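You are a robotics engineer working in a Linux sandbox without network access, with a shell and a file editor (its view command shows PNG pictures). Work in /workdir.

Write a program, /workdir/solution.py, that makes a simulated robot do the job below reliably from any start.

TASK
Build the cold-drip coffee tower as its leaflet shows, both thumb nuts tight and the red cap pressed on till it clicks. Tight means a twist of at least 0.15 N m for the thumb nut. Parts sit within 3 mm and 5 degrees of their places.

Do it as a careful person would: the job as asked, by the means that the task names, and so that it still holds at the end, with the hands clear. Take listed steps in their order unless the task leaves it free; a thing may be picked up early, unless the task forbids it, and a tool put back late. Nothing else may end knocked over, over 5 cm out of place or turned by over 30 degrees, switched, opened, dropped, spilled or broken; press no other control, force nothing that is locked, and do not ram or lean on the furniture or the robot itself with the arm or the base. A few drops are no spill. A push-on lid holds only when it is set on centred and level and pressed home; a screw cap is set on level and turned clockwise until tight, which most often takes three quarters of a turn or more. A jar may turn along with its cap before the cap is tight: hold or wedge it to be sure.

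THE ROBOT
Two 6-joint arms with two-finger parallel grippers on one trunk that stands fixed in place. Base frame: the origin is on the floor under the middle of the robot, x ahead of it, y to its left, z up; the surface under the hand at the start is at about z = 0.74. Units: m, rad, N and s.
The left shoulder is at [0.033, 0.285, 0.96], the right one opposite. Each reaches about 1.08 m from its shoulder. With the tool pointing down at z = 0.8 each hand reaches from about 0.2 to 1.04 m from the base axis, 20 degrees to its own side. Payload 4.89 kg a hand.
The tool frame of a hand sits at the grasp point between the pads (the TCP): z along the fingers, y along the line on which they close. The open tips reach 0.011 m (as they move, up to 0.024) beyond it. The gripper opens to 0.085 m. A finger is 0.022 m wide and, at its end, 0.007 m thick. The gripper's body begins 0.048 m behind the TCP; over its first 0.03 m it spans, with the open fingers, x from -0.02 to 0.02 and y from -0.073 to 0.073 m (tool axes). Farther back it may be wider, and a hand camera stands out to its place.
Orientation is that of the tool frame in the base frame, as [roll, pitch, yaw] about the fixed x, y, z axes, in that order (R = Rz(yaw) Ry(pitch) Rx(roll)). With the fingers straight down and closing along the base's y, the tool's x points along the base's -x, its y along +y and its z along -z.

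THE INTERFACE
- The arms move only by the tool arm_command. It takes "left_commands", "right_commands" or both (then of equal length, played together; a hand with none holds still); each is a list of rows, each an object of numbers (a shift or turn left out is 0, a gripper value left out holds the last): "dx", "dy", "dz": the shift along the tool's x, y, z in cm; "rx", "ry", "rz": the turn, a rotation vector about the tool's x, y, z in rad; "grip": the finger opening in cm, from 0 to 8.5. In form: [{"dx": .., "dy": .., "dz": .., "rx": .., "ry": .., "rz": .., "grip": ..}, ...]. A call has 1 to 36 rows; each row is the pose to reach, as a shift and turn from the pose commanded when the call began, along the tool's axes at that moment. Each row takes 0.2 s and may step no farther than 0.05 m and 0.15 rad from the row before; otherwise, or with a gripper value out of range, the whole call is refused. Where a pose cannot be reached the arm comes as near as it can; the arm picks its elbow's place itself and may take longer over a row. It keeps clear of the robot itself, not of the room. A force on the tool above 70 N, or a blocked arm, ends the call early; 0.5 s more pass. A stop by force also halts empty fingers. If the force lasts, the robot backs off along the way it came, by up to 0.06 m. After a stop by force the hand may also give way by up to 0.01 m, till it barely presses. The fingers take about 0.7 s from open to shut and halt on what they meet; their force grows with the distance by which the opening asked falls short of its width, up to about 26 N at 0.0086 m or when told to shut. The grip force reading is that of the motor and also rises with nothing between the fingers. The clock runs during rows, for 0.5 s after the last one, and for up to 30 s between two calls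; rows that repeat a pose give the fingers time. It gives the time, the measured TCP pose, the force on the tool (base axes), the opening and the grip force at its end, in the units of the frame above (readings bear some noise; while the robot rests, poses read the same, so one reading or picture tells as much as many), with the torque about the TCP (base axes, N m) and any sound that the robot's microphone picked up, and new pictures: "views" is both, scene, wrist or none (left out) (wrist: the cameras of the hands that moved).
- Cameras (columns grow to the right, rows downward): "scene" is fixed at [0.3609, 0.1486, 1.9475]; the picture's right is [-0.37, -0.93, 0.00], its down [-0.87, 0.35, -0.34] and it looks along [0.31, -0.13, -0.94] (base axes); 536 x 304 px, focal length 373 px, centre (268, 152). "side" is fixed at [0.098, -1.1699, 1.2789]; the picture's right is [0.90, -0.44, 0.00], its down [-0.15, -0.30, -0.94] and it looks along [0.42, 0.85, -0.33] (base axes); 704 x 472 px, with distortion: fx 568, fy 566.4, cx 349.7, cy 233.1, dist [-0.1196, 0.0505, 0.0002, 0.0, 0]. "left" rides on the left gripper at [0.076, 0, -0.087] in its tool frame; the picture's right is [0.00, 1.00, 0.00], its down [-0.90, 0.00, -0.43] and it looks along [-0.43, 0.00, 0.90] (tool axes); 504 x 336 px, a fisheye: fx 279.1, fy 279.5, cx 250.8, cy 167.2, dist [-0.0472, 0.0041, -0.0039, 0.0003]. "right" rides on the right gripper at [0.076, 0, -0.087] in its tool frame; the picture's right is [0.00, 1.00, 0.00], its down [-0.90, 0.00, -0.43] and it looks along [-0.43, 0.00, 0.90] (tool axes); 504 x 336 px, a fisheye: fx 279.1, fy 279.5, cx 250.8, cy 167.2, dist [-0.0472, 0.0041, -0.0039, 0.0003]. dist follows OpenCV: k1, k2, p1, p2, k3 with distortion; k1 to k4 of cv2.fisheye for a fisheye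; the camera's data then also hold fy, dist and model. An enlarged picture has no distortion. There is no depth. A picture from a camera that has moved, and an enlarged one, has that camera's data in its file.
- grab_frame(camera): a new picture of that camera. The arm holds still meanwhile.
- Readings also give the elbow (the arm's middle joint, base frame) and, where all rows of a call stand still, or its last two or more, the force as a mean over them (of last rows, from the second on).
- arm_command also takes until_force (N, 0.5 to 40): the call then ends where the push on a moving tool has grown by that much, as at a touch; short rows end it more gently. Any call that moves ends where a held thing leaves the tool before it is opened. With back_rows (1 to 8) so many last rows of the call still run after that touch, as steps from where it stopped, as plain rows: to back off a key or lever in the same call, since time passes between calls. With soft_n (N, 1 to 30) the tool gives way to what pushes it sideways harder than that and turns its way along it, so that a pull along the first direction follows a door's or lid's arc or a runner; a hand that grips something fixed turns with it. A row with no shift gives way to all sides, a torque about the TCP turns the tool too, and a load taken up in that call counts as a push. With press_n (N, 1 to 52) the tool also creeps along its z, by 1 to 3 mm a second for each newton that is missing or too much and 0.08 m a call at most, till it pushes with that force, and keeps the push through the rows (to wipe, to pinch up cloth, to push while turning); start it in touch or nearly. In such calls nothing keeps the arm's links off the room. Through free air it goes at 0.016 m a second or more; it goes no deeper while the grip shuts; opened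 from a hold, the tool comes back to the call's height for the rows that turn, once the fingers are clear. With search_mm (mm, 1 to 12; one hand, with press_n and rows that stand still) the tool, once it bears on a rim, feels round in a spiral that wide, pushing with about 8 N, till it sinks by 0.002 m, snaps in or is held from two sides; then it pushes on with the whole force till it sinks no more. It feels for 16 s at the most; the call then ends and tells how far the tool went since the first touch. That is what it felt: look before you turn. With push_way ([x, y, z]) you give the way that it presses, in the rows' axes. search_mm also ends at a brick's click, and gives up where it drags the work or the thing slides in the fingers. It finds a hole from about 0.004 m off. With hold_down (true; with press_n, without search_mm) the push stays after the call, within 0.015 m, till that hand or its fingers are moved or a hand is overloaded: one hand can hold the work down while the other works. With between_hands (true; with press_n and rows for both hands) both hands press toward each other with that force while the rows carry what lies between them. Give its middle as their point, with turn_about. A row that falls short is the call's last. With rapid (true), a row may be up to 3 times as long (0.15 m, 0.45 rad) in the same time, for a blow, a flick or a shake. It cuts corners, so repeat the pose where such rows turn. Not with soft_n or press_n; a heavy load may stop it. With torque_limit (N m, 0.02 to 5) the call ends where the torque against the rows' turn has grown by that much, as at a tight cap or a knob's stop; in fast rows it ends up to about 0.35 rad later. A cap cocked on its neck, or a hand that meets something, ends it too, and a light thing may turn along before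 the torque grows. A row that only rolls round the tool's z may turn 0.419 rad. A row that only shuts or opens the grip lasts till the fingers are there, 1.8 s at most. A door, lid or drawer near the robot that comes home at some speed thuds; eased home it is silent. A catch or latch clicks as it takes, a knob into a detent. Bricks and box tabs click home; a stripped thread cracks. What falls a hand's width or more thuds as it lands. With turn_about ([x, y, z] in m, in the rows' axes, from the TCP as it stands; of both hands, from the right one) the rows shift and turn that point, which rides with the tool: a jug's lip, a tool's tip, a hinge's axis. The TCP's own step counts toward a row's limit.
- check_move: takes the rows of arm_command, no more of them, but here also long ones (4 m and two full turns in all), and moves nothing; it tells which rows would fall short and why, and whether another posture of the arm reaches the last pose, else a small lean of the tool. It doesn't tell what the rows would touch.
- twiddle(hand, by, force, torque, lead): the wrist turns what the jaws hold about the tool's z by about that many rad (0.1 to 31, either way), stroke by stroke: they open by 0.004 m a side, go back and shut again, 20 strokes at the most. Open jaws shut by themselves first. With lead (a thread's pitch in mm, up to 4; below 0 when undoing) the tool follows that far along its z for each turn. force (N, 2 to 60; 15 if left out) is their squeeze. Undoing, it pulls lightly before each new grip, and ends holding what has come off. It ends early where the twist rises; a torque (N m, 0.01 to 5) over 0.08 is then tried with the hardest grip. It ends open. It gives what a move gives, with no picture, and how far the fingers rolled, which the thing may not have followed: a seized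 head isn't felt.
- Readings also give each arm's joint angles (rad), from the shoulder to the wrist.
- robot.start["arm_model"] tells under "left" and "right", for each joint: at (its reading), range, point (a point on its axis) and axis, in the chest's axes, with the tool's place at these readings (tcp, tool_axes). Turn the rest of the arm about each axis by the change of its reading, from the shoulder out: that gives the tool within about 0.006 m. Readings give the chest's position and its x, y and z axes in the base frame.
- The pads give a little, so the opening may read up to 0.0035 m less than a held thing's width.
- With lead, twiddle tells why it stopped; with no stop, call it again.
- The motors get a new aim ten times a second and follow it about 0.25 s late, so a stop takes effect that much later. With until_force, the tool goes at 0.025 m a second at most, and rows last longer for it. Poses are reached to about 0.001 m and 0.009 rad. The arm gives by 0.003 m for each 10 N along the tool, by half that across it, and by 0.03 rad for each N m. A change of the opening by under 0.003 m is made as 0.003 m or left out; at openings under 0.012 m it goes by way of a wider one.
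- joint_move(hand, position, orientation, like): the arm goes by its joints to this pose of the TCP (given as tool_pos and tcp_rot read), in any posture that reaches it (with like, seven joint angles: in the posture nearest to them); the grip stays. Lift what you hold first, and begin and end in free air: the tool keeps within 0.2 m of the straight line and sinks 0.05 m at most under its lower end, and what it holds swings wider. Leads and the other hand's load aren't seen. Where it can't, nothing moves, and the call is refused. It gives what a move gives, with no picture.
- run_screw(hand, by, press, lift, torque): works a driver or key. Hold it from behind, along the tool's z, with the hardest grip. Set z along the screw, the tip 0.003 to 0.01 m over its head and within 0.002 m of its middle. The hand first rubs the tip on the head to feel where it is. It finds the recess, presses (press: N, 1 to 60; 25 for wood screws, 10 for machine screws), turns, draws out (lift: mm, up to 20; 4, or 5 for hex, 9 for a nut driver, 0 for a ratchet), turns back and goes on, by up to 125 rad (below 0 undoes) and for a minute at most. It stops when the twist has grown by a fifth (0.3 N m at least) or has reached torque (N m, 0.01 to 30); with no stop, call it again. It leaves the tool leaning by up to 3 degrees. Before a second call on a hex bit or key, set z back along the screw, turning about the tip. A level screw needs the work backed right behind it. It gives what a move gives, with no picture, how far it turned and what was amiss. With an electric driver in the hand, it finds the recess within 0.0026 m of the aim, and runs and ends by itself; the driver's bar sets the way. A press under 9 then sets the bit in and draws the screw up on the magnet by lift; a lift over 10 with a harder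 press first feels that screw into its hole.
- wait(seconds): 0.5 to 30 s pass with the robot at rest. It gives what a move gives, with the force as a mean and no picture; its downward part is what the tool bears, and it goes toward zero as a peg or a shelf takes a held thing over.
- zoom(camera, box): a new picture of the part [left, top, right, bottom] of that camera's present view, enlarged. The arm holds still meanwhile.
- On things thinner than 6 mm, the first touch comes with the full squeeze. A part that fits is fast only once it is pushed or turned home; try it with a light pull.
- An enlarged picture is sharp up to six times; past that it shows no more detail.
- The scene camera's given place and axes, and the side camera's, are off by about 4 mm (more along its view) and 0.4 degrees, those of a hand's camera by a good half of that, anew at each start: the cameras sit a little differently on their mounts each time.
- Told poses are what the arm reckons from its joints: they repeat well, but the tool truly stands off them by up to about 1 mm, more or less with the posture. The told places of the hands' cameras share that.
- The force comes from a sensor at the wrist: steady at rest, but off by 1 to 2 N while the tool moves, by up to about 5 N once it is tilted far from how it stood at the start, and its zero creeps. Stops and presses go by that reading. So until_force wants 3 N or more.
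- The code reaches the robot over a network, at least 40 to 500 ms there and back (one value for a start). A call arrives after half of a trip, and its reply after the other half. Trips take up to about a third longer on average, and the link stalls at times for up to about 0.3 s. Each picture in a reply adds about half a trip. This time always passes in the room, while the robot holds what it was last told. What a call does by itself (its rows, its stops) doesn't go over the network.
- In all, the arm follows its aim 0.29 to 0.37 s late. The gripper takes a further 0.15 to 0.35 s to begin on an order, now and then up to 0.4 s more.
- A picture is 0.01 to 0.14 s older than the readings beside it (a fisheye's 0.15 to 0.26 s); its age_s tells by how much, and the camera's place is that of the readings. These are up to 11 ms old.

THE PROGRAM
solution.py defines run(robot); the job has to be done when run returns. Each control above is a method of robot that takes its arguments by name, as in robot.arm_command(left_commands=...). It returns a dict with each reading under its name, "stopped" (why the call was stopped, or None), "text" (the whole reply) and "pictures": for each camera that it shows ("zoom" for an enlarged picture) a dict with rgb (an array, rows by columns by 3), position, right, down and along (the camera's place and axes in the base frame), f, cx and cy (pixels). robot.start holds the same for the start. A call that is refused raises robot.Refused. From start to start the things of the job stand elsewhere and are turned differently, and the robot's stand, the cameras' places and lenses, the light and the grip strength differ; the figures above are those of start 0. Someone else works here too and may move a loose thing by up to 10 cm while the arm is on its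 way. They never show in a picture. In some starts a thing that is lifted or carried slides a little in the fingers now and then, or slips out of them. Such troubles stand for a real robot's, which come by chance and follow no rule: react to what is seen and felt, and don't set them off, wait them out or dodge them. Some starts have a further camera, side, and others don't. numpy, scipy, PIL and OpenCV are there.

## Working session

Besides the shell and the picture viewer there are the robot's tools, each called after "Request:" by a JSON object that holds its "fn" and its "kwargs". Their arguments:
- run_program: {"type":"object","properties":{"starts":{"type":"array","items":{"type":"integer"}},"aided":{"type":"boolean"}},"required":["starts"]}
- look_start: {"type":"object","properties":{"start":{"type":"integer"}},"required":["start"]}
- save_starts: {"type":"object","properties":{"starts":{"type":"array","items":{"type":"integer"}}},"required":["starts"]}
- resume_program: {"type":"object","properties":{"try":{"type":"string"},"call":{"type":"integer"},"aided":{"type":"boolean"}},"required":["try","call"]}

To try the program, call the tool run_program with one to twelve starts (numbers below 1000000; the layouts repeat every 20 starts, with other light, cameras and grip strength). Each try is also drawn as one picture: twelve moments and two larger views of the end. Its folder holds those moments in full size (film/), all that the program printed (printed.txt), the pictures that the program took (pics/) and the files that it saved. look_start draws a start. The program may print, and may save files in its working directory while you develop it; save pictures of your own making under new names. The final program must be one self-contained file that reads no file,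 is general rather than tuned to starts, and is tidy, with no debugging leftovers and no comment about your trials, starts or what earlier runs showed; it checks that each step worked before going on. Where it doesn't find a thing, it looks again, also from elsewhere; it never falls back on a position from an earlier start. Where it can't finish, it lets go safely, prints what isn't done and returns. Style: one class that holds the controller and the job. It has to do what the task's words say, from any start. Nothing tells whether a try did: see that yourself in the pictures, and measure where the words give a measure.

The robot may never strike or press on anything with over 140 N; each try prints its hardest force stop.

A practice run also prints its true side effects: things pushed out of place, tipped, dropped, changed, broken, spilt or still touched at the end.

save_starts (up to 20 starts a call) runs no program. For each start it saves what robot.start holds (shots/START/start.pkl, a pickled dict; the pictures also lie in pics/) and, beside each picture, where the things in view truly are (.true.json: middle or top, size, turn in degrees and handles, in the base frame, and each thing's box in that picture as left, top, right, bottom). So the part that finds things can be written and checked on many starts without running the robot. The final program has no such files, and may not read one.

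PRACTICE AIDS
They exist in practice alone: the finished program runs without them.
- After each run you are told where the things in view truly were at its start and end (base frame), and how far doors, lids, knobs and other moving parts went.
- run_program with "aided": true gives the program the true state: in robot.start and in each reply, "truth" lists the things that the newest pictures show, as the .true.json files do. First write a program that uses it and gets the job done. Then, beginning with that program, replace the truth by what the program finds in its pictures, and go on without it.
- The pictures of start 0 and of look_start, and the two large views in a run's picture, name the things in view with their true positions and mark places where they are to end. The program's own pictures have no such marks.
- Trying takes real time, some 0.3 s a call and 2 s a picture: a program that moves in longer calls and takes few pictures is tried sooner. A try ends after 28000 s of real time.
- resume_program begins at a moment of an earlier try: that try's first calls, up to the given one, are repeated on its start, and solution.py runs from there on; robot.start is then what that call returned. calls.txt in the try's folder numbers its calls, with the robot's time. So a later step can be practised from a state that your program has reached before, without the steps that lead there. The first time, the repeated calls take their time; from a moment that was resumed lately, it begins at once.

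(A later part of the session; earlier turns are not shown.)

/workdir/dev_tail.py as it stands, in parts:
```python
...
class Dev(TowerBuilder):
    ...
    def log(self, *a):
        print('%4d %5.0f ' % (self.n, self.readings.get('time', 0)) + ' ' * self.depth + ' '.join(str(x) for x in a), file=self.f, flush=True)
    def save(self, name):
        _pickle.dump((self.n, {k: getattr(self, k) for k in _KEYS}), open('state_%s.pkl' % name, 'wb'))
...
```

Request:
{"fn": "run_program", "kwargs": {"starts": [25,24,36,35,32,28], "aided": true}}

```text
start 25: the program ran to its end; ended at 929 s after 495 calls; force stops 1, the hardest at 90 N; side effects: none; picture: runs/021_start25/film.png
truly, at the start (base frame, m): drip tower base middle [0.815, 0.19, 0.763], turned -55.0 degrees; small carafe middle [0.872, 0.545, 0.784], turned -88.0 degrees; drip collar middle [0.66, 0.397, 0.753], turned -88.0 degrees; lower post middle [0.89, -0.08, 0.815], turned -90.0 degrees; upper post middle [0.89, -0.2, 0.805], turned -90.0 degrees; lower post middle [0.89, -0.14, 0.815], turned -90.0 degrees; upper post middle [0.89, -0.26, 0.805], turned -90.0 degrees; dark shelf middle [0.827, -0.201, 0.758], turned -84.0 degrees; pale shelf middle [0.718, -0.165, 0.758], turned -90.0 degrees; amber grounds glass middle [0.843, 0.621, 0.784], turned -97.0 degrees; stone filter middle [0.751, 0.551, 0.773], turned 28.0 degrees; drip spreader middle [0.672, 0.54, 0.754], turned -88.0 degrees; blue water glass middle [0.757, 0.411, 0.795], turned -86.0 degrees; drip valve middle [0.826, 0.377, 0.809], turned -88.0 degrees; tank lid middle [0.684, 0.468, 0.753], turned -88.0 degrees; thumb nut middle [0.648, -0.085, 0.752], turned -90.0 degrees
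truly, at the end (base frame, m): drip tower base middle [0.76, 0.087, 0.763], turned -79.0 degrees; small carafe middle [0.761, 0.088, 0.802], turned -114.0 degrees; drip collar middle [0.761, 0.088, 0.843], turned -160.0 degrees; lower post middle [0.774, 0.015, 0.833], turned 11.0 degrees; upper post middle [0.774, 0.014, 0.943], turned -169.0 degrees; lower post middle [0.746, 0.16, 0.833], turned 101.0 degrees; upper post middle [0.746, 0.16, 0.943], turned 101.0 degrees; dark shelf middle [0.761, 0.087, 0.876], turned -79.0 degrees; pale shelf middle [0.652, 0.14, 0.746], turned -80.0 degrees; amber grounds glass middle [0.76, 0.087, 0.904], turned -151.0 degrees; stone filter middle [0.759, 0.088, 0.915], turned -14.0 degrees; drip spreader middle [0.948, 0.053, 0.75], turned -150.0 degrees; blue water glass middle [0.757, 0.411, 0.795], turned -86.0 degrees; drip valve middle [0.826, 0.377, 0.809], turned -88.0 degrees; tank lid middle [0.684, 0.468, 0.753], turned -88.0 degrees; thumb nut middle [0.647, -0.087, 0.752], turned -90.0 degrees
collar: it does not go into its seat
pale shelf: its seat is not to be seen
pale shelf: stopped in row 19 (right hand): the force on the tool passed its limit at 90 N (the readings are from after the stop); the commanded pose is now the measured one
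pale shelf: it slipped out of the fingers
pale shelf: something is in the way of the fingers
pale shelf: something is in the way of the fingers
pale shelf: something is in the way of the fingers
pale shelf: something is in the way of the fingers
pale shelf: something is in the way of the fingers
Not done: pale shelf, nut, nut, blue glass, valve, lid, cap
steps 11 real 1129 follow_tower@1/73

start 24: the program ran to its end; ended at 1772 s after 854 calls; force stops 0; side effects: none; picture: runs/021_start24/film.png
truly, at the start (base frame, m): drip tower base middle [0.803, 0.131, 0.763], turned -111.0 degrees; small carafe middle [0.875, 0.487, 0.784], turned -90.0 degrees; drip collar middle [0.66, 0.345, 0.753], turned -90.0 degrees; lower post middle [0.89, -0.13, 0.815], turned -90.0 degrees; upper post middle [0.89, -0.25, 0.805], turned -90.0 degrees; lower post middle [0.89, -0.19, 0.815], turned -90.0 degrees; upper post middle [0.89, -0.31, 0.805], turned -90.0 degrees; dark shelf middle [0.81, -0.356, 0.758], turned -103.0 degrees; pale shelf middle [0.718, -0.215, 0.758], turned -90.0 degrees; amber grounds glass middle [0.878, 0.385, 0.788], turned -90.0 degrees; stone filter middle [0.775, 0.487, 0.773], turned -90.0 degrees; drip spreader middle [0.675, 0.487, 0.754], turned -90.0 degrees; blue water glass middle [0.705, 0.568, 0.791], turned -159.0 degrees; drip valve middle [0.825, 0.32, 0.809], turned -90.0 degrees; tank lid middle [0.734, 0.362, 0.753], turned -101.0 degrees; thumb nut middle [0.835, -0.14, 0.752], turned -162.0 degrees
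truly, at the end (base frame, m): drip tower base middle [0.691, 0.031, 0.763], turned -107.0 degrees; small carafe middle [0.691, 0.03, 0.802], turned -118.0 degrees; drip collar middle [0.691, 0.03, 0.843], turned -107.0 degrees; lower post middle [0.67, -0.04, 0.833], turned -109.0 degrees; upper post middle [0.67, -0.04, 0.943], turned -111.0 degrees; lower post middle [0.713, 0.102, 0.833], turned 161.0 degrees; upper post middle [0.713, 0.102, 0.943], turned 160.0 degrees; dark shelf middle [0.691, 0.031, 0.876], turned -107.0 degrees; pale shelf middle [0.692, 0.031, 0.988], turned -107.0 degrees; amber grounds glass middle [0.691, 0.031, 0.904], turned -107.0 degrees; stone filter middle [0.691, 0.032, 0.915], turned -122.0 degrees; drip spreader middle [0.691, 0.031, 0.951], turned -136.0 degrees; blue water glass middle [0.693, 0.032, 1.023], turned 167.0 degrees; drip valve middle [0.693, 0.032, 1.035], turned -32.0 degrees; tank lid middle [0.693, 0.031, 1.076], turned -86.0 degrees; thumb nut middle [0.713, 0.102, 1.002], turned -58.0 degrees
carafe: it slipped out of the fingers
carafe: it is not where it was seen
upper post: it slipped out of the fingers
upper post: it slipped out of the fingers
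nut: it slipped out of the fingers
lid: it is not where it was seen
lid: it is not where it was seen
lid: it is not where it was seen
lid: it is not where it was seen
lid: it is not where it was seen
lid: it is not where it was seen
lid: it is not where it was seen
steps 18 real 2443 follow_tower@1/73 follow_tower@5/261

start 36: the program ran to its end; ended at 1212 s after 537 calls; force stops 0; side effects: none; picture: runs/021_start36/film.png
truly, at the start (base frame, m): drip tower base middle [0.69, 0.021, 0.763], turned -101.0 degrees; small carafe middle [0.906, 0.452, 0.784], turned -94.0 degrees; drip collar middle [0.683, 0.324, 0.753], turned -94.0 degrees; lower post middle [0.89, -0.18, 0.815], turned -90.0 degrees; upper post middle [0.89, -0.3, 0.805], turned -90.0 degrees; lower post middle [0.89, -0.24, 0.815], turned -90.0 degrees; upper post middle [0.89, -0.36, 0.805], turned -90.0 degrees; dark shelf middle [0.798, -0.434, 0.746], turned -179.0 degrees; pale shelf middle [0.718, -0.265, 0.758], turned -90.0 degrees; amber grounds glass middle [0.903, 0.35, 0.788], turned -94.0 degrees; stone filter middle [0.807, 0.459, 0.773], turned -94.0 degrees; drip spreader middle [0.731, 0.484, 0.754], turned -70.0 degrees; blue water glass middle [0.806, 0.368, 0.795], turned -94.0 degrees; drip valve middle [0.846, 0.289, 0.809], turned -94.0 degrees; tank lid middle [0.712, 0.392, 0.753], turned -94.0 degrees; thumb nut middle [0.816, -0.183, 0.752], turned 157.0 degrees
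truly, at the end (base frame, m): drip tower base middle [0.69, 0.021, 0.763], turned -101.0 degrees; small carafe middle [0.69, 0.021, 0.802], turned -134.0 degrees; drip collar middle [0.69, 0.021, 0.843], turned -150.0 degrees; lower post middle [0.675, -0.051, 0.833], turned -103.0 degrees; upper post middle [0.676, -0.051, 0.943], turned -103.0 degrees; lower post middle [0.705, 0.093, 0.833], turned 167.0 degrees; upper post middle [0.704, 0.093, 0.943], turned -103.0 degrees; dark shelf middle [0.69, 0.021, 0.876], turned -102.0 degrees; pale shelf middle [0.69, 0.021, 0.988], turned -100.0 degrees; amber grounds glass middle [0.69, 0.021, 0.904], turned -121.0 degrees; stone filter middle [0.69, 0.021, 0.915], turned -135.0 degrees; drip spreader middle [0.69, 0.021, 0.951], turned -111.0 degrees; blue water glass middle [0.69, 0.022, 1.023], turned -89.0 degrees; drip valve middle [0.69, 0.022, 1.035], turned -45.0 degrees; tank lid middle [0.691, 0.022, 1.076], turned -74.0 degrees; thumb nut middle [0.676, -0.051, 1.002], turned 144.0 degrees
steps 18 real 1831

start 35: the program ran to its end; ended at 1374 s after 674 calls; force stops 0; side effects: none; picture: runs/021_start35/film.png
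truly, at the start (base frame, m): drip tower base middle [0.839, 0.024, 0.763], turned -54.0 degrees; small carafe middle [0.94, 0.47, 0.784], turned 95.0 degrees; drip collar middle [0.731, 0.304, 0.753], turned -90.0 degrees; lower post middle [0.94, -0.18, 0.815], turned -90.0 degrees; upper post middle [0.94, -0.3, 0.805], turned -90.0 degrees; lower post middle [0.94, -0.24, 0.815], turned -90.0 degrees; upper post middle [0.94, -0.36, 0.805], turned -90.0 degrees; dark shelf middle [0.86, -0.265, 0.758], turned -90.0 degrees; pale shelf middle [0.726, -0.414, 0.757], turned 73.0 degrees; amber grounds glass middle [0.949, 0.345, 0.788], turned -90.0 degrees; stone filter middle [0.822, 0.432, 0.773], turned 4.0 degrees; drip spreader middle [0.705, 0.467, 0.755], turned -145.0 degrees; blue water glass middle [0.851, 0.357, 0.795], turned -90.0 degrees; drip valve middle [0.896, 0.28, 0.809], turned -90.0 degrees; tank lid middle [0.756, 0.374, 0.753], turned -90.0 degrees; thumb nut middle [0.68, -0.156, 0.752], turned 44.0 degrees
truly, at the end (base frame, m): drip tower base middle [0.756, 0.022, 0.763], turned -52.0 degrees; small carafe middle [0.756, 0.023, 0.802], turned -2.0 degrees; drip collar middle [0.756, 0.024, 0.843], turned -144.0 degrees; lower post middle [0.802, -0.036, 0.833], turned -54.0 degrees; upper post middle [0.802, -0.036, 0.943], turned -55.0 degrees; lower post middle [0.711, 0.081, 0.833], turned -53.0 degrees; upper post middle [0.71, 0.081, 0.944], turned 126.0 degrees; dark shelf middle [0.756, 0.022, 0.876], turned 128.0 degrees; pale shelf middle [0.756, 0.023, 0.988], turned 128.0 degrees; amber grounds glass middle [0.756, 0.022, 0.904], turned -172.0 degrees; stone filter middle [0.756, 0.022, 0.915], turned 72.0 degrees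; drip spreader middle [0.756, 0.023, 0.951], turned -152.0 degrees; blue water glass middle [0.756, 0.023, 1.023], turned -21.0 degrees; drip valve middle [0.756, 0.022, 1.035], turned -81.0 degrees; tank lid middle [0.756, 0.023, 1.076], turned -7.0 degrees; thumb nut middle [0.802, -0.036, 1.002], turned 156.0 degrees
cap: it is out of reach
cap: it is out of reach
cap: it is out of reach
cap: it is out of reach
cap: it is out of reach
cap: it is out of reach
cap: it is out of reach
cap: it is out of reach
Not done: cap
steps 17 real 1980 follow_tower@1/68

start 32: the program ran to its end; ended at 2265 s after 1067 calls; force stops 0; side effects: none; picture: runs/021_start32/film.png
truly, at the start (base frame, m): drip tower base middle [0.807, 0.123, 0.763], turned -85.0 degrees; small carafe middle [0.888, 0.547, 0.784], turned -94.0 degrees; drip collar middle [0.664, 0.419, 0.753], turned -94.0 degrees; lower post middle [0.89, -0.08, 0.815], turned -90.0 degrees; upper post middle [0.89, -0.2, 0.805], turned -90.0 degrees; lower post middle [0.89, -0.14, 0.815], turned -90.0 degrees; upper post middle [0.89, -0.26, 0.805], turned -90.0 degrees; dark shelf middle [0.81, -0.165, 0.758], turned -90.0 degrees; pale shelf middle [0.718, -0.165, 0.758], turned -90.0 degrees; amber grounds glass middle [0.885, 0.445, 0.788], turned -94.0 degrees; stone filter middle [0.804, 0.584, 0.773], turned 62.0 degrees; drip spreader middle [0.672, 0.578, 0.754], turned 52.0 degrees; blue water glass middle [0.788, 0.463, 0.795], turned -94.0 degrees; drip valve middle [0.828, 0.383, 0.809], turned -94.0 degrees; tank lid middle [0.694, 0.487, 0.753], turned -94.0 degrees; thumb nut middle [0.648, -0.054, 0.752], turned -165.0 degrees
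truly, at the end (base frame, m): drip tower base middle [0.677, 0.074, 0.763], turned -85.0 degrees; small carafe middle [0.677, 0.075, 0.802], turned -133.0 degrees; drip collar middle [0.677, 0.075, 0.843], turned -148.0 degrees; lower post middle [0.684, 0.001, 0.833], turned 95.0 degrees; upper post middle [0.684, 0.001, 0.943], turned -85.0 degrees; lower post middle [0.67, 0.148, 0.833], turned -88.0 degrees; upper post middle [0.67, 0.148, 0.943], turned 91.0 degrees; dark shelf middle [0.677, 0.074, 0.876], turned -84.0 degrees; pale shelf middle [0.677, 0.075, 0.988], turned -85.0 degrees; amber grounds glass middle [0.678, 0.075, 0.904], turned -134.0 degrees; stone filter middle [0.679, 0.075, 0.915], turned 7.0 degrees; drip spreader middle [0.679, 0.075, 0.951], turned -3.0 degrees; blue water glass middle [0.788, 0.463, 0.795], turned -94.0 degrees; drip valve middle [0.828, 0.383, 0.809], turned -94.0 degrees; tank lid middle [0.694, 0.487, 0.753], turned -94.0 degrees; thumb nut middle [0.812, 0.016, 0.752], turned 23.0 degrees
nut: it does not stay upright
nut: it does not stay upright
nut: it does not stay upright
nut: it does not stay upright
nut: it does not stay upright
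nut: it does not stay upright
nut: it does not stay upright
nut: it does not stay upright
Not done: nut, blue glass, valve, lid, cap
steps 13 real 2993 follow_tower@1/73

start 28: the program ran to its end; ended at 731 s after 384 calls; force stops 0; side effects: none; picture: runs/021_start28/film.png
truly, at the start (base frame, m): drip tower base middle [0.665, 0.098, 0.763], turned -56.0 degrees; small carafe middle [0.786, 0.446, 0.784], turned -176.0 degrees; drip collar middle [0.56, 0.345, 0.753], turned -90.0 degrees; lower post middle [0.79, -0.13, 0.815], turned -90.0 degrees; upper post middle [0.79, -0.25, 0.805], turned -90.0 degrees; lower post middle [0.79, -0.19, 0.815], turned -90.0 degrees; upper post middle [0.79, -0.31, 0.805], turned -90.0 degrees; dark shelf middle [0.71, -0.215, 0.758], turned -90.0 degrees; pale shelf middle [0.637, -0.21, 0.758], turned 88.0 degrees; amber grounds glass middle [0.811, 0.35, 0.788], turned -165.0 degrees; stone filter middle [0.675, 0.487, 0.773], turned -90.0 degrees; drip spreader middle [0.575, 0.573, 0.753], turned 3.0 degrees; blue water glass middle [0.658, 0.574, 0.791], turned -66.0 degrees; drip valve middle [0.725, 0.32, 0.809], turned -90.0 degrees; tank lid middle [0.553, 0.467, 0.753], turned 21.0 degrees; thumb nut middle [0.548, -0.135, 0.752], turned -90.0 degrees
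truly, at the end (base frame, m): drip tower base middle [0.665, 0.098, 0.763], turned -57.0 degrees; small carafe middle [0.664, 0.099, 0.802], turned 157.0 degrees; drip collar middle [0.664, 0.099, 0.843], turned -100.0 degrees; lower post middle [0.624, 0.16, 0.833], turned -147.0 degrees; upper post middle [0.79, -0.25, 0.805], turned -90.0 degrees; lower post middle [0.808, 0.01, 0.752], turned -83.0 degrees; upper post middle [0.79, -0.31, 0.805], turned -90.0 degrees; dark shelf middle [0.746, 0.01, 0.77], turned -158.0 degrees; pale shelf middle [0.637, -0.21, 0.758], turned 88.0 degrees; amber grounds glass middle [0.811, 0.35, 0.788], turned -165.0 degrees; stone filter middle [0.675, 0.487, 0.773], turned -90.0 degrees; drip spreader middle [0.575, 0.573, 0.753], turned 3.0 degrees; blue water glass middle [0.658, 0.574, 0.791], turned -66.0 degrees; drip valve middle [0.725, 0.32, 0.809], turned -90.0 degrees; tank lid middle [0.553, 0.467, 0.753], turned 21.0 degrees; thumb nut middle [0.548, -0.135, 0.752], turned -90.0 degrees
dark shelf: its seat is not to be seen
dark shelf: it does not go into its seat
dark shelf: its seat is not to be seen
dark shelf: it is out of reach
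dark shelf: it is out of reach
dark shelf: it is out of reach
dark shelf: it is out of reach
dark shelf: it is out of reach
Not done: dark shelf, amber glass, filter, spreader, upper post, upper post, pale shelf, nut, nut, blue glass, valve, lid, cap
steps 5 real 826 follow_tower@5/216 follow_tower@5/227 follow_tower@5/248 follow_tower@5/261 follow_tower@5/294 follow_tower@5/314
```

```bash
cd /workdir; L=runs/021_start25/log.txt; sed -n '/STEP 1 /,/STEP 3/p' $L | cut -c1-200 | grep -v "fit carafe\|fit collar \[.*,"; 
```

```text
  62   115 === STEP 1 carafe 0
  62   115  base_shift -> [-110.  -90.    0.] 
  64   138   fit base [64] q0.91 [-0.4 0.4 -0.2|-0.0 0.0 -0.0] (814.3 189.8 739.8 t0.0) err [-0.7 -0.2 -0.2]
  64   138  follow_tower -> True 
  66   145  CALL arm_command {'until_force': 4.5} stopped= stopped in row 15 (left hand): TOUCH (814.5 189.7 773.8 t179.9) F [-0.5  0.5  1.4] T [-0.06, -0.04, -0.03] w 82.4 
  68   148  grip -> 75.6 asked 0.0 force 23.0 
  69   154  CALL arm_command {'until_force': 25} stopped= None (749.5 138.4 776.5 t179.8) F [5.3 5.9 0.5] T [-0.01, 0.05, 0.17] w 74.9 
  70   158  CALL arm_command {'until_force': 25} stopped= None (701.1 98.7 777.0 t179.7) F [ 4.8  5.5 -0.1] T [0.24, -0.11, 0.09] w 74.3 
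  71   160  grip -> 85.0 asked 85.0 force 0.1 
  73   162   fit base [73] q0.29 [2.8 -4.4 0.1|-0.0 0.0 0.1] (703.6 94.3 740.1 t0.0) err [-12.4   3.3   0.1]
  73   162  follow_tower -> False 
  89   182   fit base [82, 85, 86, 88, 89] q0.94 [0.1 0.5 0.1|0.0 -0.0 -0.3] (716.1 90.5 740.1 t0.0) err [ 0.1 -0.5  0.1]
  89   182   fit base [88, 89] q0.51 [1.3 -0.9 0.2|-0.0 -0.0 -0.2] (715.3 -96.9 740.2 t0.0) err [  -0.7 -187.9    0.2]
  89   182   fit base [76, 77, 80, 82, 83] q0.41 [-2.2 1.1 0.0|-0.0 0.0 -0.8] (673.8 467.1 740.0 t0.0) err [-42.2 376.1   0. ]
  89   182   fit base [76, 77, 79, 80, 82, 83] q0.34 [-1.6 -4.1 -0.3|-0.0 -0.0 1.2] (668.4 531.9 739.7 t0.0) err [-47.6 440.9  -0.3]
  89   182  base_shift -> [-20.   0.   0.] 
  91   191   fit base [91] q0.91 [-0.3 0.0 -0.1|-0.0 0.0 0.0] (715.8 90.5 739.9 t0.0) err [-0.2 -0.5 -0.1]
  91   191  follow_tower -> True 
  93   197  CALL arm_command {'until_force': 4.5} stopped= stopped in row 15 (left hand): TOUCH (715.4 89.5 773.7 t179.7) F [0.  0.1 1.5] T [0.04, 0.02, 0.02] w 82.4 
  95   201  grip -> 74.9 asked 0.0 force 22.6 
  96   203  CALL arm_command {'until_force': 25} stopped= None (691.5 90.7 776.7 t179.6) F [ 6.8  1.3 -0.3] T [-0.03, 0.02, 0.04] w 74.3 
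  97   205  grip -> 85.0 asked 85.0 force 0.1 
  99   207   fit base [99] q0.91 [5.4 -2.9 -0.1|0.0 0.0 -1.0] (696.5 87.4 739.9 t0.0) err [-0.4 -0.6 -0.1]
  99   207  follow_tower -> True 
  99   207  base_shift -> [0. 0. 0.] 
  99   207 plan -> total 0.1 left direct True cost 0.0 grip (0.0 0.0 88.4 t180.0) open 62 heading -15 
 103   217  CALL arm_command {'until_force': 4.5} stopped= None (872.0 544.8 853.7 t179.8) F [0.7 0.  0.1] T [0.01, 0.1, 0.02] w 62.5 
 106   221  CALL arm_command {'until_force': 4.5} stopped= None (872.2 543.8 831.4 t179.8) F [0.1 0.  0.3] T [0.0, 0.01, 0.01] w 62.5 
 108   224  grip -> 47.5 asked 0.0 force 23.1 
 109   224  inspect -> (True, '(0.4 -0.1 88.2 t179.9)', array([-0.1, -0. ])) 
 109   224  outlook -> [56.1 45.3 24.0|0.0 0.0 0.0] 
 112   231   fit base [112] q0.85 [0.3 0.1 0.4|0.0 -0.0 0.1] (696.8 87.5 740.4 t0.0) err [-0.2 -0.5  0.4]
 112   231  follow_tower -> True 
 113   231  fit base [113] q0.85 [0.1 0.0 0.4|0.0 -0.0 -0.0] (696.9 87.5 740.4 t0.0) err [-0.1 -0.5  0.4]
 115   234  inspect -> (True, '(0.4 -0.4 87.7 t179.9)', array([-0.1,  0. ])) 
 118   240  CALL arm_command {'until_force': 4.5} stopped= stopped in row 7 (left hand): TOUCH (697.2 88.0 849.6 t179.8) F [0.3 0.  1.7] T [0.0, 0.04, 0.02] w 47.5 
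 118   240 place -> [0.1 0.2 -0.1|0.1 0.0 -134.9] 
 119   242 grip -> 53.3 asked 53.0 force 0.0 
 121   244 is_seated -> (np.True_, '[-0.5 0.5 -0.7|-0.1 0.1 -134.8]') 
 121   244 === STEP 2 collar 0
 121   244 plan -> total 0.1 left direct True cost 0.0 grip (0.0 0.0 31.0 t180.0) open 64 heading 30 
 124   249  fit collar [124] q0.91 [0.3 -0.7 -0.8|0.0 -0.0 -0.0] (660.5 397.0 743.0 t0.0) err [ 0.5  0.  -0.5]
 124   249  fit collar [124] q0.91 [0.0 0.0 -0.0|0.0 -0.0 -0.0] (660.6 397.0 743.0 t0.1) err [ 0.6  0.  -0.5]
 126   257  CALL arm_command {'until_force': 4.5} stopped= None (660.3 397.2 795.8 t179.7) F [ 0.4 -0.2  0.8] T [0.04, 0.04, 0.01] w 64.1 
 127   258  CALL arm_command {'until_force': 4.5} stopped= None (660.7 397.0 792.5 t179.8) F [0.3 0.  0.2] T [0.01, 0.04, 0.02] w 64.1 
 128   258  fit collar [128] q0.93 [0.3 0.4 0.3|-0.0 -0.0 -0.0] (660.9 397.4 743.3 t0.1) err [ 0.8  0.4 -0.2]
 130   262  CALL arm_command {'until_force': 4.5} stopped= None (660.4 397.2 774.6 t179.7) F [-0.2 -0.1  0.6] T [0.01, -0.03, 0.02] w 64.1 
 131   262  fit collar [131] q0.96 [0.3 0.4 -0.4|-0.0 -0.0 -0.0] (660.7 397.4 743.7 t0.0) err [0.7 0.4 0.2]
 132   265  grip -> 48.4 asked 46.0 force 4.5 
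 133   265   fit collar [133] q0.84 [1.8 0.9 -2.0|0.8 -1.2 -0.0] (662.5 398.2 741.7 t1.4) err [ 1.3  1.1 -1.9]
 133   265  inspect -> (True, '(-2.6 -0.2 33.0 t178.3)', array([ 1.7, -0.1])) 
 133   265  outlook -> [38.2 -11.8 27.3|0.0 0.0 0.0] 
 136   271   fit base [136] q0.97 [0.0 0.1 -0.3|-0.0 0.0 -0.0] (696.9 87.6 740.1 t0.0) err [-0.1 -0.3  0.1]
 136   271  follow_tower -> True 
 139   274   fit collar [139] q0.82 [0.1 0.0 -0.3|0.0 0.0 0.0] (697.9 87.3 862.7 t1.5) err [ 1.6 -0.7 -2.8]
 139   274  inspect -> (True, '(-0.7 0.0 31.3 t179.8)', array([ 0.2, -0. ])) 
 142   280  CALL arm_command {'until_force': 4.5} stopped= None (695.8 88.2 858.1 t179.9) F [0.3 0.4 3.2] T [0.02, 0.04, 0.03] w 48.4 
 142   280  outlook -> [38.2 -11.9 27.5|0.0 0.0 0.0] 
 145   284   fit base [145] q0.98 [-0.2 -0.3 -0.4|-0.0 0.0 -0.0] (696.7 87.3 740.0 t0.0) err [-0.3 -0.7  0. ]
 145   284  follow_tower -> True 
 148   287   fit collar [148] q0.83 [-0.3 0.0 6.7|-0.1 0.0 -0.6] (697.6 86.9 870.0 t1.1) err [ 1.5 -1.1 -2.5]
 148   287  inspect -> (True, '(-0.3 -0.0 24.7 t179.8)', array([0.2, 0. ])) 
 151   293  CALL arm_command {'until_force': 4.5} stopped= None (696.4 87.8 851.7 t179.9) F [1.2 0.3 2.2] T [-0.06, 0.04, 0.03] w 48.1 
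 151   293  outlook -> [38.3 -11.5 27.4|0.0 0.0 0.0] 
 154   297   fit base [154] q0.98 [0.1 0.1 -0.4|-0.0 0.0 -0.0] (696.9 87.5 740.1 t0.0) err [-0.1 -0.5  0.1]
 154   297  follow_tower -> True 
 157   299   fit collar [157] q0.83 [-0.1 0.3 7.6|0.2 0.6 0.0] (697.9 86.6 870.9 t0.4) err [ 1.8 -0.4 -1.6]
 157   299  inspect -> (True, '(-0.1 0.3 17.0 t179.6)', array([-0.4,  0. ])) 
 160   306  CALL arm_command {'until_force': 4.5} stopped= None (695.9 87.6 844.2 t179.5) F [ 0.5 -0.1  2.8] T [0.01, 0.05, 0.03] w 48.1 
 160   306 TROUBLE it does not go into its seat ['place']
 160   306 === STEP 2 collar 1
 163   312   fit collar [163] q0.89 [-0.7 -0.4 7.1|-0.3 -0.4 -0.0] (883.9 244.0 875.6 t1.7) err [ 1.6 -0.  -1.9]
 163   312  inspect -> (True, '(0.6 -0.1 9.9 t179.7)', array([-0. ,  0.3])) 
 166   318  CALL arm_command {'until_force': 4.5} stopped= stopped in row 6 (left hand): TOUCH (883.2 245.0 761.2 t179.5) F [0.2 0.  1.4] T [-0.03, 0.04, 0.01] w 48.1 
 167   320  grip -> 66.8 asked 66.0 force 0.0 
 168   321 put_down -> [('collar', '(882.6 245.0 751.3 t0.2)')] 
 168   321 plan -> total 0.0 left direct True cost 0.0 grip (0.0 0.0 31.0 t180.0) open 64 heading -0 
 171   325  fit collar [171] q0.97 [0.5 -0.3 -11.9|-0.3 0.2 0.0] (883.1 244.7 739.4 t0.1) err [ 0.1 -0.3 -0.1]
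 171   325  fit collar [171] q0.96 [0.1 -0.0 -0.3|-0.0 -0.1 0.0] (883.2 244.7 739.1 t0.1) err [ 0.2 -0.3 -0.4]
 173   333  CALL arm_command {'until_force': 4.5} stopped= None (883.6 245.1 796.0 t179.8) F [0.2 0.3 0. ] T [-0.02, 0.04, 0.0] w 63.5 
 174   334  CALL arm_command {'until_force': 4.5} stopped= None (883.7 244.7 788.7 t179.8) F [-0.1 -0.7  0.3] T [0.11, -0.01, 0.01] w 63.5 
 175   334  fit collar [175] q0.94 [-0.1 0.0 0.1|-0.0 -0.0 0.0] (883.2 244.8 739.2 t0.1) err [ 0.2 -0.2 -0.3]
 177   338  CALL arm_command {'until_force': 4.5} stopped= None (883.2 244.9 770.0 t179.6) F [0.1 0.  0.3] T [0.01, 0.0, 0.01] w 63.5 
 178   338  fit collar [178] q0.95 [0.3 0.0 0.5|0.0 0.0 -0.0] (883.5 244.8 739.6 t0.1) err [ 0.5 -0.2  0.1]
 179   341  grip -> 48.1 asked 46.0 force 4.6 
 180   341   fit collar [180] q0.82 [2.3 -0.1 -2.1|-0.1 -1.1 -0.0] (885.5 244.7 737.5 t1.5) err [ 2.3 -0.3 -3. ]
 180   341  inspect -> (True, '(-2.3 -0.2 32.5 t178.3)', array([1.7, 0. ])) 
 180   341  outlook -> [38.2 -11.9 27.3|0.0 0.0 0.0] 
 183   347   fit base [183] q0.97 [-0.1 -0.3 -0.4|-0.0 0.0 0.0] (696.8 87.1 740.1 t0.0) err [-0.2 -0.8  0.1]
 183   347  follow_tower -> True 
 186   350   fit collar [186] q0.83 [-0.4 -0.6 0.6|-0.0 0.3 -0.0] (697.8 85.2 862.9 t0.9) err [ 1.7 -0.8 -2.6]
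 186   350  inspect -> (True, '(0.2 -0.6 29.9 t179.6)', array([0.4, 0.1])) 
 189   356  CALL arm_command {'until_force': 4.5} stopped= None (696.8 87.3 857.6 t179.5) F [0.5 0.2 3.6] T [0.0, 0.04, 0.03] w 48.1 
 189   356  outlook -> [38.2 -11.9 27.5|0.0 0.0 0.0] 
 192   359   fit base [192] q0.96 [0.2 0.4 -0.3|-0.0 0.0 -0.0] (697.0 87.5 740.1 t0.0) err [ 0.  -0.5  0.1]
 192   359  follow_tower -> True 
 195   362   fit collar [195] q0.84 [-0.5 0.7 6.5|-0.0 -0.1 0.1] (698.8 86.8 869.6 t1.6) err [ 1.5 -1.1 -1.9]
 195   362  inspect -> (True, '(0.9 -0.1 23.4 t179.5)', array([0.5, 0.1])) 
 198   368  CALL arm_command {'until_force': 4.5} stopped= None (697.6 86.8 850.8 t179.5) F [0.2 0.  3.5] T [0.06, 0.0, 0.0] w 47.5 
 198   368  outlook -> [38.2 -11.9 27.4|0.0 0.0 0.0] 
 201   372   fit base [201] q0.98 [-0.1 0.0 -0.4|-0.0 -0.0 -0.0] (696.9 87.5 740.1 t0.0) err [-0.1 -0.5  0.1]
 201   372  follow_tower -> True 
 204   375   fit collar [204] q0.86 [0.2 0.2 6.4|0.1 0.0 0.0] (698.8 86.0 869.1 t1.1) err [ 1.6 -0.9 -2.4]
 204   375  inspect -> (True, '(0.8 0.1 17.0 t179.6)', array([ 0.4, -0. ])) 
 207   381  CALL arm_command {'until_force': 4.5} stopped= stopped in row 8 (left hand): TOUCH (697.5 87.1 847.9 t179.5) F [-0.3 -0.6  0.1] T [0.06, 0.04, 0.0] w 47.5 
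 207   381 place -> [0.1 0.5 -3.1|-0.1 0.1 -135.2] 
 208   382 grip -> 55.3 asked 55.0 force 0.1 
 210   384  fit collar [210] q0.92 [-0.1 -0.6 2.5|-0.1 -0.1 0.0] (696.5 86.9 833.4 t0.0) err [ 0.5 -0.1 -0.1]
 210   384 is_seated -> (np.True_, '[-0.1 -0.1 -0.6|-0.0 -0.0 -135.2]') 
 210   384 === STEP 3 lower post 0
```

```bash
cd /workdir && cat > lg.sh <<'EOF'
#!/bin/bash
# lg.sh RUN from to : condensed log between call numbers
awk -v a=$2 -v b=$3 '$1>=a && $1<=b' runs/$1/log.txt | grep -v "until_force.*stopped= None\|fit .*\[[0-9]*, \|follow_tower -> True\|TEXT" | sed -e "s/CALL arm_command//; s/'until_force'/uf/; s/stopped= stopped in //; s/ T \[[^]]*\]//; s/np.True_/True/; s/np.False_/False/; s/array//; s/  */ /g" | cut -c1-${4:-170}
EOF
chmod +x lg.sh; grep -n "STEP\|TROUBLE" runs/021_start25/log.txt | sed -n '12,40p' | cut -c1-200; ./lg.sh 021_start25 385 440
```

```text
298: 356   656 === STEP 9 upper post 0
322: 382   703 === STEP 10 upper post 0
346: 406   742 === STEP 11 pale shelf 0
373: 443   808 TROUBLE its seat is not to be seen ['place', 'sight']
374: 443   808 === STEP 11 pale shelf 1
376: 445   816 TROUBLE stopped in row 19 (right hand): the force on the tool passed its limit at 90 N (the readings are from after the stop); the commanded pose is now the measured one ['fetch', 'put_
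377: 445   816 === STEP 11 pale shelf 2
379: 446   820 TROUBLE it slipped out of the fingers ['fetch', 'put_down', 'travel', 'glide', 'follow']
380: 446   820 === STEP 11 pale shelf 3
391: 466   856 TROUBLE something is in the way of the fingers ['fetch', 'pick', 'reach_for']
392: 466   856 === STEP 11 pale shelf 4
398: 472   869 TROUBLE something is in the way of the fingers ['fetch', 'pick', 'reach_for']
399: 472   869 === STEP 11 pale shelf 5
408: 482   895 TROUBLE something is in the way of the fingers ['fetch', 'pick', 'reach_for']
409: 482   895 === STEP 11 pale shelf 6
414: 488   913 TROUBLE something is in the way of the fingers ['fetch', 'pick', 'reach_for']
415: 488   913 === STEP 11 pale shelf 7
420: 493   923 TROUBLE something is in the way of the fingers ['fetch', 'pick', 'reach_for']
 385 709 fit upper post [385] q0.99 [0.3 -1.1 -0.3|0.0 0.1 0.8] (890.9 -199.6 743.4 t0.1) err [ 0.9 1.3 -0.1]
 385 709 fit upper post [385] q0.98 [-0.0 0.0 -0.1|0.0 0.0 0.0] (890.9 -199.6 743.3 t0.1) err [ 0.9 1.3 -0.2]
 388 713 fit upper post [388] q0.97 [-0.1 0.2 0.4|0.0 0.0 -0.0] (890.7 -199.4 743.7 t0.2) err [0.8 1.4 0.2]
 391 718 fit upper post [391] q0.95 [-0.1 -0.3 0.1|0.0 0.0 -0.1] (890.6 -199.8 743.7 t0.2) err [0.7 1. 0.2]
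 392 720 grip -> 23.9 asked 0.0 force 23.2 
 393 720 fit upper post [393] q0.92 [-0.0 -0.4 -0.1|0.3 0.2 -0.6] (890.7 -200.0 743.4 t0.5) err [ 1. 0.6 -1.1]
 393 720 inspect -> (True, '(0.6 0.4 103.3 t179.2)', ([-0.5, -0.5])) 
 393 720 outlook -> [33.4 -61.5 0.0|0.0 0.0 0.0] 
 396 727 fit dark shelf [396] q0.98 [-0.1 -0.6 -0.5|0.0 -0.0 -0.1] (696.6 87.3 868.8 t0.5) err [-0.4 0.3 -1.2]
 397 727 fit lower post [397] q0.98 [-0.3 0.4 1.6|0.0 0.0 -0.0] (731.5 22.7 762.9 t0.1) err [0.4 0.7 0.9]
 400 731 fit upper post [400] q0.91 [0.3 0.3 -2.0|-0.4 -0.0 0.7] (731.5 22.6 922.4 t0.7) err [-0.4 0.2 -0.1]
 400 731 inspect -> (True, '(0.7 0.8 105.3 t179.6)', ([-0.1, -0.4])) 
 403 739 {uf: 4.5} row 15 (right hand): TOUCH (731.1 22.3 987.0 t179.6) F [-0.4 0.2 1.2] w 23.9 
 403 739 place -> [-0.2 0.0 -0.3|-0.1 0.0 179.9] 
 404 740 grip -> 29.2 asked 29.0 force 0.1 
 406 742 fit upper post [406] q0.98 [0.0 0.0 -0.2|0.1 -0.0 -0.2] (731.1 22.8 881.4 t0.1) err [ 0.1 0.6 -0.1]
 406 742 is_seated -> (True, '[-0.1 0.1 -0.6|-0.1 -0.2 179.8]') 
 406 742 === STEP 11 pale shelf 0
 406 742 plan -> total 0.4 right direct True cost 0.0 grip (0.0 0.0 21.8 t180.0) open 72 heading 90 
 409 750 fit pale shelf [409] q0.97 [0.1 -1.3 0.4|0.0 0.0 0.4] (718.6 -165.6 751.7 t0.0) err [ 0.6 0.4 -0.3]
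 409 750 fit pale shelf [409] q0.97 [-0.0 0.0 0.0|0.0 0.0 -0.0] (718.6 -165.6 751.7 t0.0) err [ 0.6 0.4 -0.3]
 413 758 fit pale shelf [413] q0.99 [-0.1 0.2 -0.2|0.0 0.0 0.0] (718.5 -165.4 751.5 t0.1) err [ 0.5 0.6 -0.5]
 416 763 fit pale shelf [416] q0.97 [0.2 0.1 0.0|0.2 0.3 0.0] (718.8 -165.4 751.6 t0.5) err [ 0.8 0.5 -0.4]
 417 766 grip -> 58.0 asked 0.0 force 22.7 
 418 766 fit pale shelf [418] q0.96 [0.8 0.1 0.1|0.0 0.0 0.1] (719.4 -165.4 751.6 t0.4) err [ 1.4 0.6 -0.4]
 418 766 inspect -> (True, '(0.4 -1.1 22.3 t179.6)', ([ 0.4, -0.1])) 
 418 766 outlook -> [-71.7 7.2 40.0|0.0 0.0 0.0] 
 421 772 fit dark shelf [421] q0.87 [-1.5 4.9 0.2|-0.0 -0.0 0.1] (695.1 92.2 869.6 t0.5) err [-1.8 5.2 -0.4]
 422 772 fit upper post [422] q1.00 [1.8 -3.9 -0.0|0.0 0.0 -0.2] (662.7 154.1 882.0 t0.2) err [-0.4 1. 0.5]
 423 772 fit upper post [423] q0.34 [0.5 -1.4 0.4|-0.0 0.0 -1.3] (730.2 26.4 881.8 t0.1) err [-0.8 4.3 0.3]
 439 795 fit base [438] q0.42 [-2.0 2.2 -0.0|-0.0 0.0 -2.8] (398.0 86.2 740.7 t0.0) err [-299. -1.8 0.7]
 439 795 fit base [438] q0.68 [-7.6 -2.3 0.1|-0.0 -0.0 0.2] (432.4 135.7 740.9 t0.0) err [-264.6 47.7 0.9]
 439 795 outlook -> [-40.3 59.8 17.7|0.0 0.0 0.0] 
```

```bash
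cd /workdir && sed -n '/ 423 /,/ 447 /p' runs/021_start25/log.txt | cut -c1-200 | head -24; cat > ov.py <<'EOF'
"""ov.py RUN n1 n2 ... : montage of overlays -> pics/a.png"""
import sys,glob
from PIL import Image,ImageDraw
fs=[f for n in sys.argv[2:] for f in sorted(glob.glob('runs/%s/ov_%04d_*.jpg'%(sys.argv[1],int(n))))]
c=min(len(fs),3); W=480; im=Image.new('RGB',(c*W,W*((len(fs)+c-1)//c)))
for i,f in enumerate(fs):
    t=Image.open(f); t.thumbnail((W,W)); ImageDraw.Draw(t).text((3,3),f.split('/')[-1],fill=(255,255,0)); im.paste(t,(i%c*W,i//c*W))
im.save('pics/a.png')
EOF
python ov.py 021_start25 421 422 423
```

```text
 423   772  fit upper post [423] q0.34 [0.5 -1.4 0.4|-0.0 0.0 -1.3] (730.2 26.4 881.8 t0.1) err [-0.8  4.3  0.3]
 439   795   fit base [435, 438, 439] q0.33 [0.1 0.9 0.0|-0.0 -0.0 1.5] (648.1 148.9 740.8 t0.0) err [-48.9  60.9   0.8]
 439   795   fit base [436, 439] q0.25 [-2.5 3.1 -0.0|-0.0 -0.0 -0.7] (1035.5 -0.9 740.7 t0.0) err [338.5 -88.9   0.7]
 439   795   fit base [438] q0.42 [-2.0 2.2 -0.0|-0.0 0.0 -2.8] (398.0 86.2 740.7 t0.0) err [-299.    -1.8    0.7]
 439   795   fit base [438] q0.68 [-7.6 -2.3 0.1|-0.0 -0.0 0.2] (432.4 135.7 740.9 t0.0) err [-264.6   47.7    0.9]
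 439   795  outlook -> [-40.3 59.8 17.7|0.0 0.0 0.0] 
 442   808   fit dark shelf [442] q0.58 [-3.7 -2.6 0.0|-0.0 -0.0 -0.0] (430.1 133.3 869.4 t0.5) err [-266.9   46.4   -0.6]
 442   808  follow_tower -> True 
 443   808  fit upper post [443] q0.30 [2.2 -4.7 -0.1|-0.0 -0.0 -3.9] (362.5 129.0 881.9 t0.1) err [-300.5  -24.1    0.4]
 443   808 TROUBLE its seat is not to be seen ['place', 'sight']
 443   808 === STEP 11 pale shelf 1
 445   816   CALL arm_command {} stopped= stopped in row 19 (right hand): the force on the tool passed its limit at 90 N (the readings are from after the stop) (646.5 118.1 931.2 t171.6) F [-2.8  2.9 
 445   816 TROUBLE stopped in row 19 (right hand): the force on the tool passed its limit at 90 N (the readings are from after the stop); the commanded pose is now the measured one ['fetch', 'put_down
 445   816 === STEP 11 pale shelf 2
 446   820   CALL arm_command {} stopped= None (770.4 62.9 883.6 t178.9) F [-6.   2.   0.6] T [-0.14, -0.11, 0.02] w 0.0 ['heard: thud']
 446   820 TROUBLE it slipped out of the fingers ['fetch', 'put_down', 'travel', 'glide', 'follow']
 446   820 === STEP 11 pale shelf 3
 462   840  fit cap [450, 452, 455, 456] q0.81 [0.3 0.0 -0.1|0.0 0.0 0.0] (681.7 -338.6 739.6 t0.0) 
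 462   840  fit nut [452, 455, 458] q0.92 [0.5 -1.8 -0.0|-0.0 -0.0 -0.0] (632.0 -232.2 743.1 t0.6) err [ -15.1 -145.3   -0.9]
 462   840  fit nut [455, 458, 461, 462] q0.91 [-0.2 -1.6 0.2|0.0 0.0 0.0] (648.0 -86.1 743.8 t0.0) err [ 1.   0.9 -0.2]
 462   840  find -> ('pale shelf', 0.0, 0.743, ('0.50', '(652.1 140.4 740.3 t0.0)')) cpu 3
 462   840  find -> ('pale shelf', 0.0, 0.758, ('0.44', '(652.2 140.3 742.3 t0.0)')) 
 462   840 search -> [('pale shelf', '(652.1 140.4 740.3 t0.0)')] cpu 8
 462   840 plan -> total 0.9 right direct True cost 0.5 grip (4.9 0.0 24.0 t165.7) open 72 heading -80 
```

View /workdir/pics/a.png

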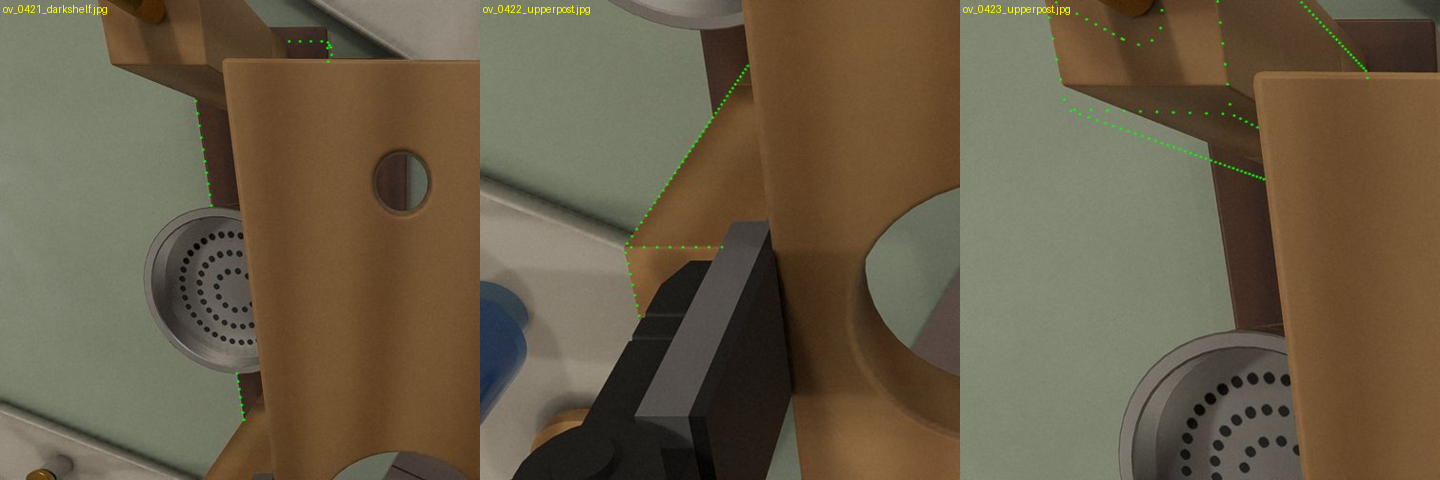

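```bash
cd /workdir && ./lg.sh 021_start28 160 262 | grep -v "^ *[0-9]* [0-9]* fit lower post.*" ; ./lg.sh 021_start28 178 186;  ./lg.sh 021_start28 200 218 | grep post
```

```text
 161 327 fit dark shelf [161] q0.94 [0.0 -0.1 -0.1|-0.0 0.0 0.1] (709.5 -214.7 751.8 t0.3) err [-0.4 0.3 -0.2]
 164 331 fit dark shelf [164] q0.94 [0.3 -0.3 -0.3|-0.4 0.4 0.0] (709.8 -214.9 751.5 t0.8) err [-0.1 0.1 -0.5]
 165 335 grip -> 58.0 asked 0.0 force 31.8 
 166 335 fit dark shelf [166] q0.93 [-0.6 -0.2 0.1|0.0 -0.0 -0.2] (709.0 -214.9 751.6 t0.7) err [ 0.1 0.1 -0.4]
 166 335 inspect -> (True, '(-23.1 0.4 20.0 t151.7)', ([27.2, -0.3])) 
 166 335 outlook -> [34.2 -51.3 53.5|0.0 0.0 0.0] 
 170 345 fit base [170] q0.97 [-6.5 -3.0 1.0|0.0 0.0 0.2] (658.6 95.1 740.7 t0.0) err [-6.4 -2.9 0.7]
 188 368 outlook -> [33.7 -51.6 53.5|0.0 0.0 0.0] 
 191 378 fit base [191] q0.94 [-5.1 -2.5 0.9|0.0 -0.0 -0.6] (659.9 95.3 740.6 t0.1) err [-5.2 -2.7 0.6]
 193 378 TROUBLE its seat is not to be seen ['place', 'sight']
 193 378 === STEP 5 dark shelf 1
 196 386 fit dark shelf [196] q0.95 [-0.7 0.4 0.4|-0.3 -0.5 -0.1] (558.9 9.7 865.9 t0.7) err [-0.1 0.7 -0.1]
 196 386 inspect -> (True, '(-22.3 0.8 19.9 t151.2)', ([27.6, 0. ])) 
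 199 393 {uf: 4.5} row 7 (right hand): TOUCH (550.2 9.0 778.5 t151.0) F [ 0.6 -1.1 0.8] w 58.0 
 200 394 grip -> 74.0 asked 74.0 force 0.0 
 201 396 put_down -> [('dark shelf', '(560.0 9.9 750.3 t0.3)')] 
 201 396 plan -> total 0.3 right direct True cost 0.0 grip (0.0 0.0 21.8 t180.0) open 72 heading -0 
 204 400 fit dark shelf [204] q0.96 [1.6 -0.6 1.9|2.0 -5.7 0.0] (561.6 9.3 752.2 t6.0) err [0. 0.1 0.2]
 204 400 fit dark shelf [204] q0.96 [-0.1 0.0 0.1|0.1 -0.2 0.0] (561.5 9.3 752.3 t6.2) err [-0.1 0.1 0.3]
 208 409 fit dark shelf [208] q0.95 [0.1 0.7 -0.1|1.1 -0.8 0.2] (561.6 10.0 752.2 t7.3) err [-0. 0.6 0.1]
 211 414 fit dark shelf [211] q0.95 [0.3 0.2 0.1|0.5 -0.4 0.1] (561.8 10.0 752.2 t7.9) err [0.1 0.5 0.2]
 212 417 grip -> 58.0 asked 0.0 force 31.6 
 213 417 fit dark shelf [213] q0.91 [0.3 1.1 0.0|-0.0 -0.0 -0.2] (561.9 11.0 752.2 t7.8) err [0.2 0.5 0.2]
 213 417 inspect -> (True, '(0.2 1.1 21.6 t179.7)', ([ 0.2, -0.1])) 
 213 417 outlook -> [0.0 0.0 94.0|0.0 0.0 0.0] 
 216 424 fit base [216] q0.00 [0.0 0.0 0.0|0.0 0.0 0.0] (659.9 95.3 739.6 t0.0) err [-5.1 -2.7 -0.4]
 216 424 follow_tower -> False 
 221 430 fit dark shelf [221] q0.97 [-0.9 0.1 -0.1|-0.0 -0.0 -0.0] (662.5 96.4 924.5 t0.3) err [ 0.5 0.4 -0.5]
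 221 430 inspect -> (True, '(0.8 0.4 21.7 t179.7)', ([ 0.3, -0.1])) 
 224 436 {uf: 4.5} row 5 (right hand): TOUCH (663.3 94.9 924.2 t179.9) F [ 0.4 0.2 -0.4] w 58.0 
 224 436 outlook -> [0.0 0.0 94.5|0.0 0.0 0.0] 
 227 440 fit base [227] q0.00 [0.0 0.0 0.0|0.0 0.0 0.0] (659.9 95.3 739.6 t0.0) err [-5.1 -2.7 -0.4]
 227 440 follow_tower -> False 
 245 463 outlook -> [0.0 0.0 94.6|0.0 0.0 0.0] 
 248 472 fit base [248] q0.00 [0.0 0.0 0.0|0.0 0.0 0.0] (664.7 97.9 739.6 t0.0) err [-0.3 -0.1 -0.4]
 248 472 follow_tower -> False 
 253 477 fit dark shelf [253] q0.98 [0.3 -0.1 0.7|-1.2 -1.7 0.3] (668.2 98.5 924.9 t2.2) err [ 0. 0.6 -0.1]
 253 477 inspect -> (True, '(0.5 0.5 21.0 t177.5)', ([ 2.3, -1. ])) 
 256 484 {uf: 4.5} row 6 (right hand): TOUCH (668.3 98.6 922.1 t177.3) F [ 0.9 0. -0.6] w 58.0 
 257 490 {'press_n': 8, 'search_mm': 4, 'push_way': [-0.044984814037660234, 0.015576237496800996, 0.9988662309495904]} row 3 (right hand): it sank and bears again, or is 
 258 491 {uf: 4.5} row 3 (right hand): TOUCH (668.4 98.3 912.2 t174.4) F [ 0.1 -0.3 1. ] w 58.0 
 258 491 outlook -> [0.0 0.0 94.7|0.0 0.0 0.0] 
 261 495 fit base [261] q0.00 [0.0 0.0 0.0|0.0 0.0 0.0] (664.7 97.9 739.6 t0.0) err [-0.3 -0.1 -0.4]
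 261 495 follow_tower -> False 
 217 424 fit lower post [217] q0.91 [0.7 -0.6 0.5|-0.0 0.0 -0.1] (624.0 159.5 762.5 t0.1) err [-0.1 0.5 0.5]
 218 424 fit lower post [218] q0.51 [1.2 -1.3 0.0|0.0 -0.0 2.6] (701.8 32.7 761.5 t0.1) err [-4.2 -3.2 -0.5]
```

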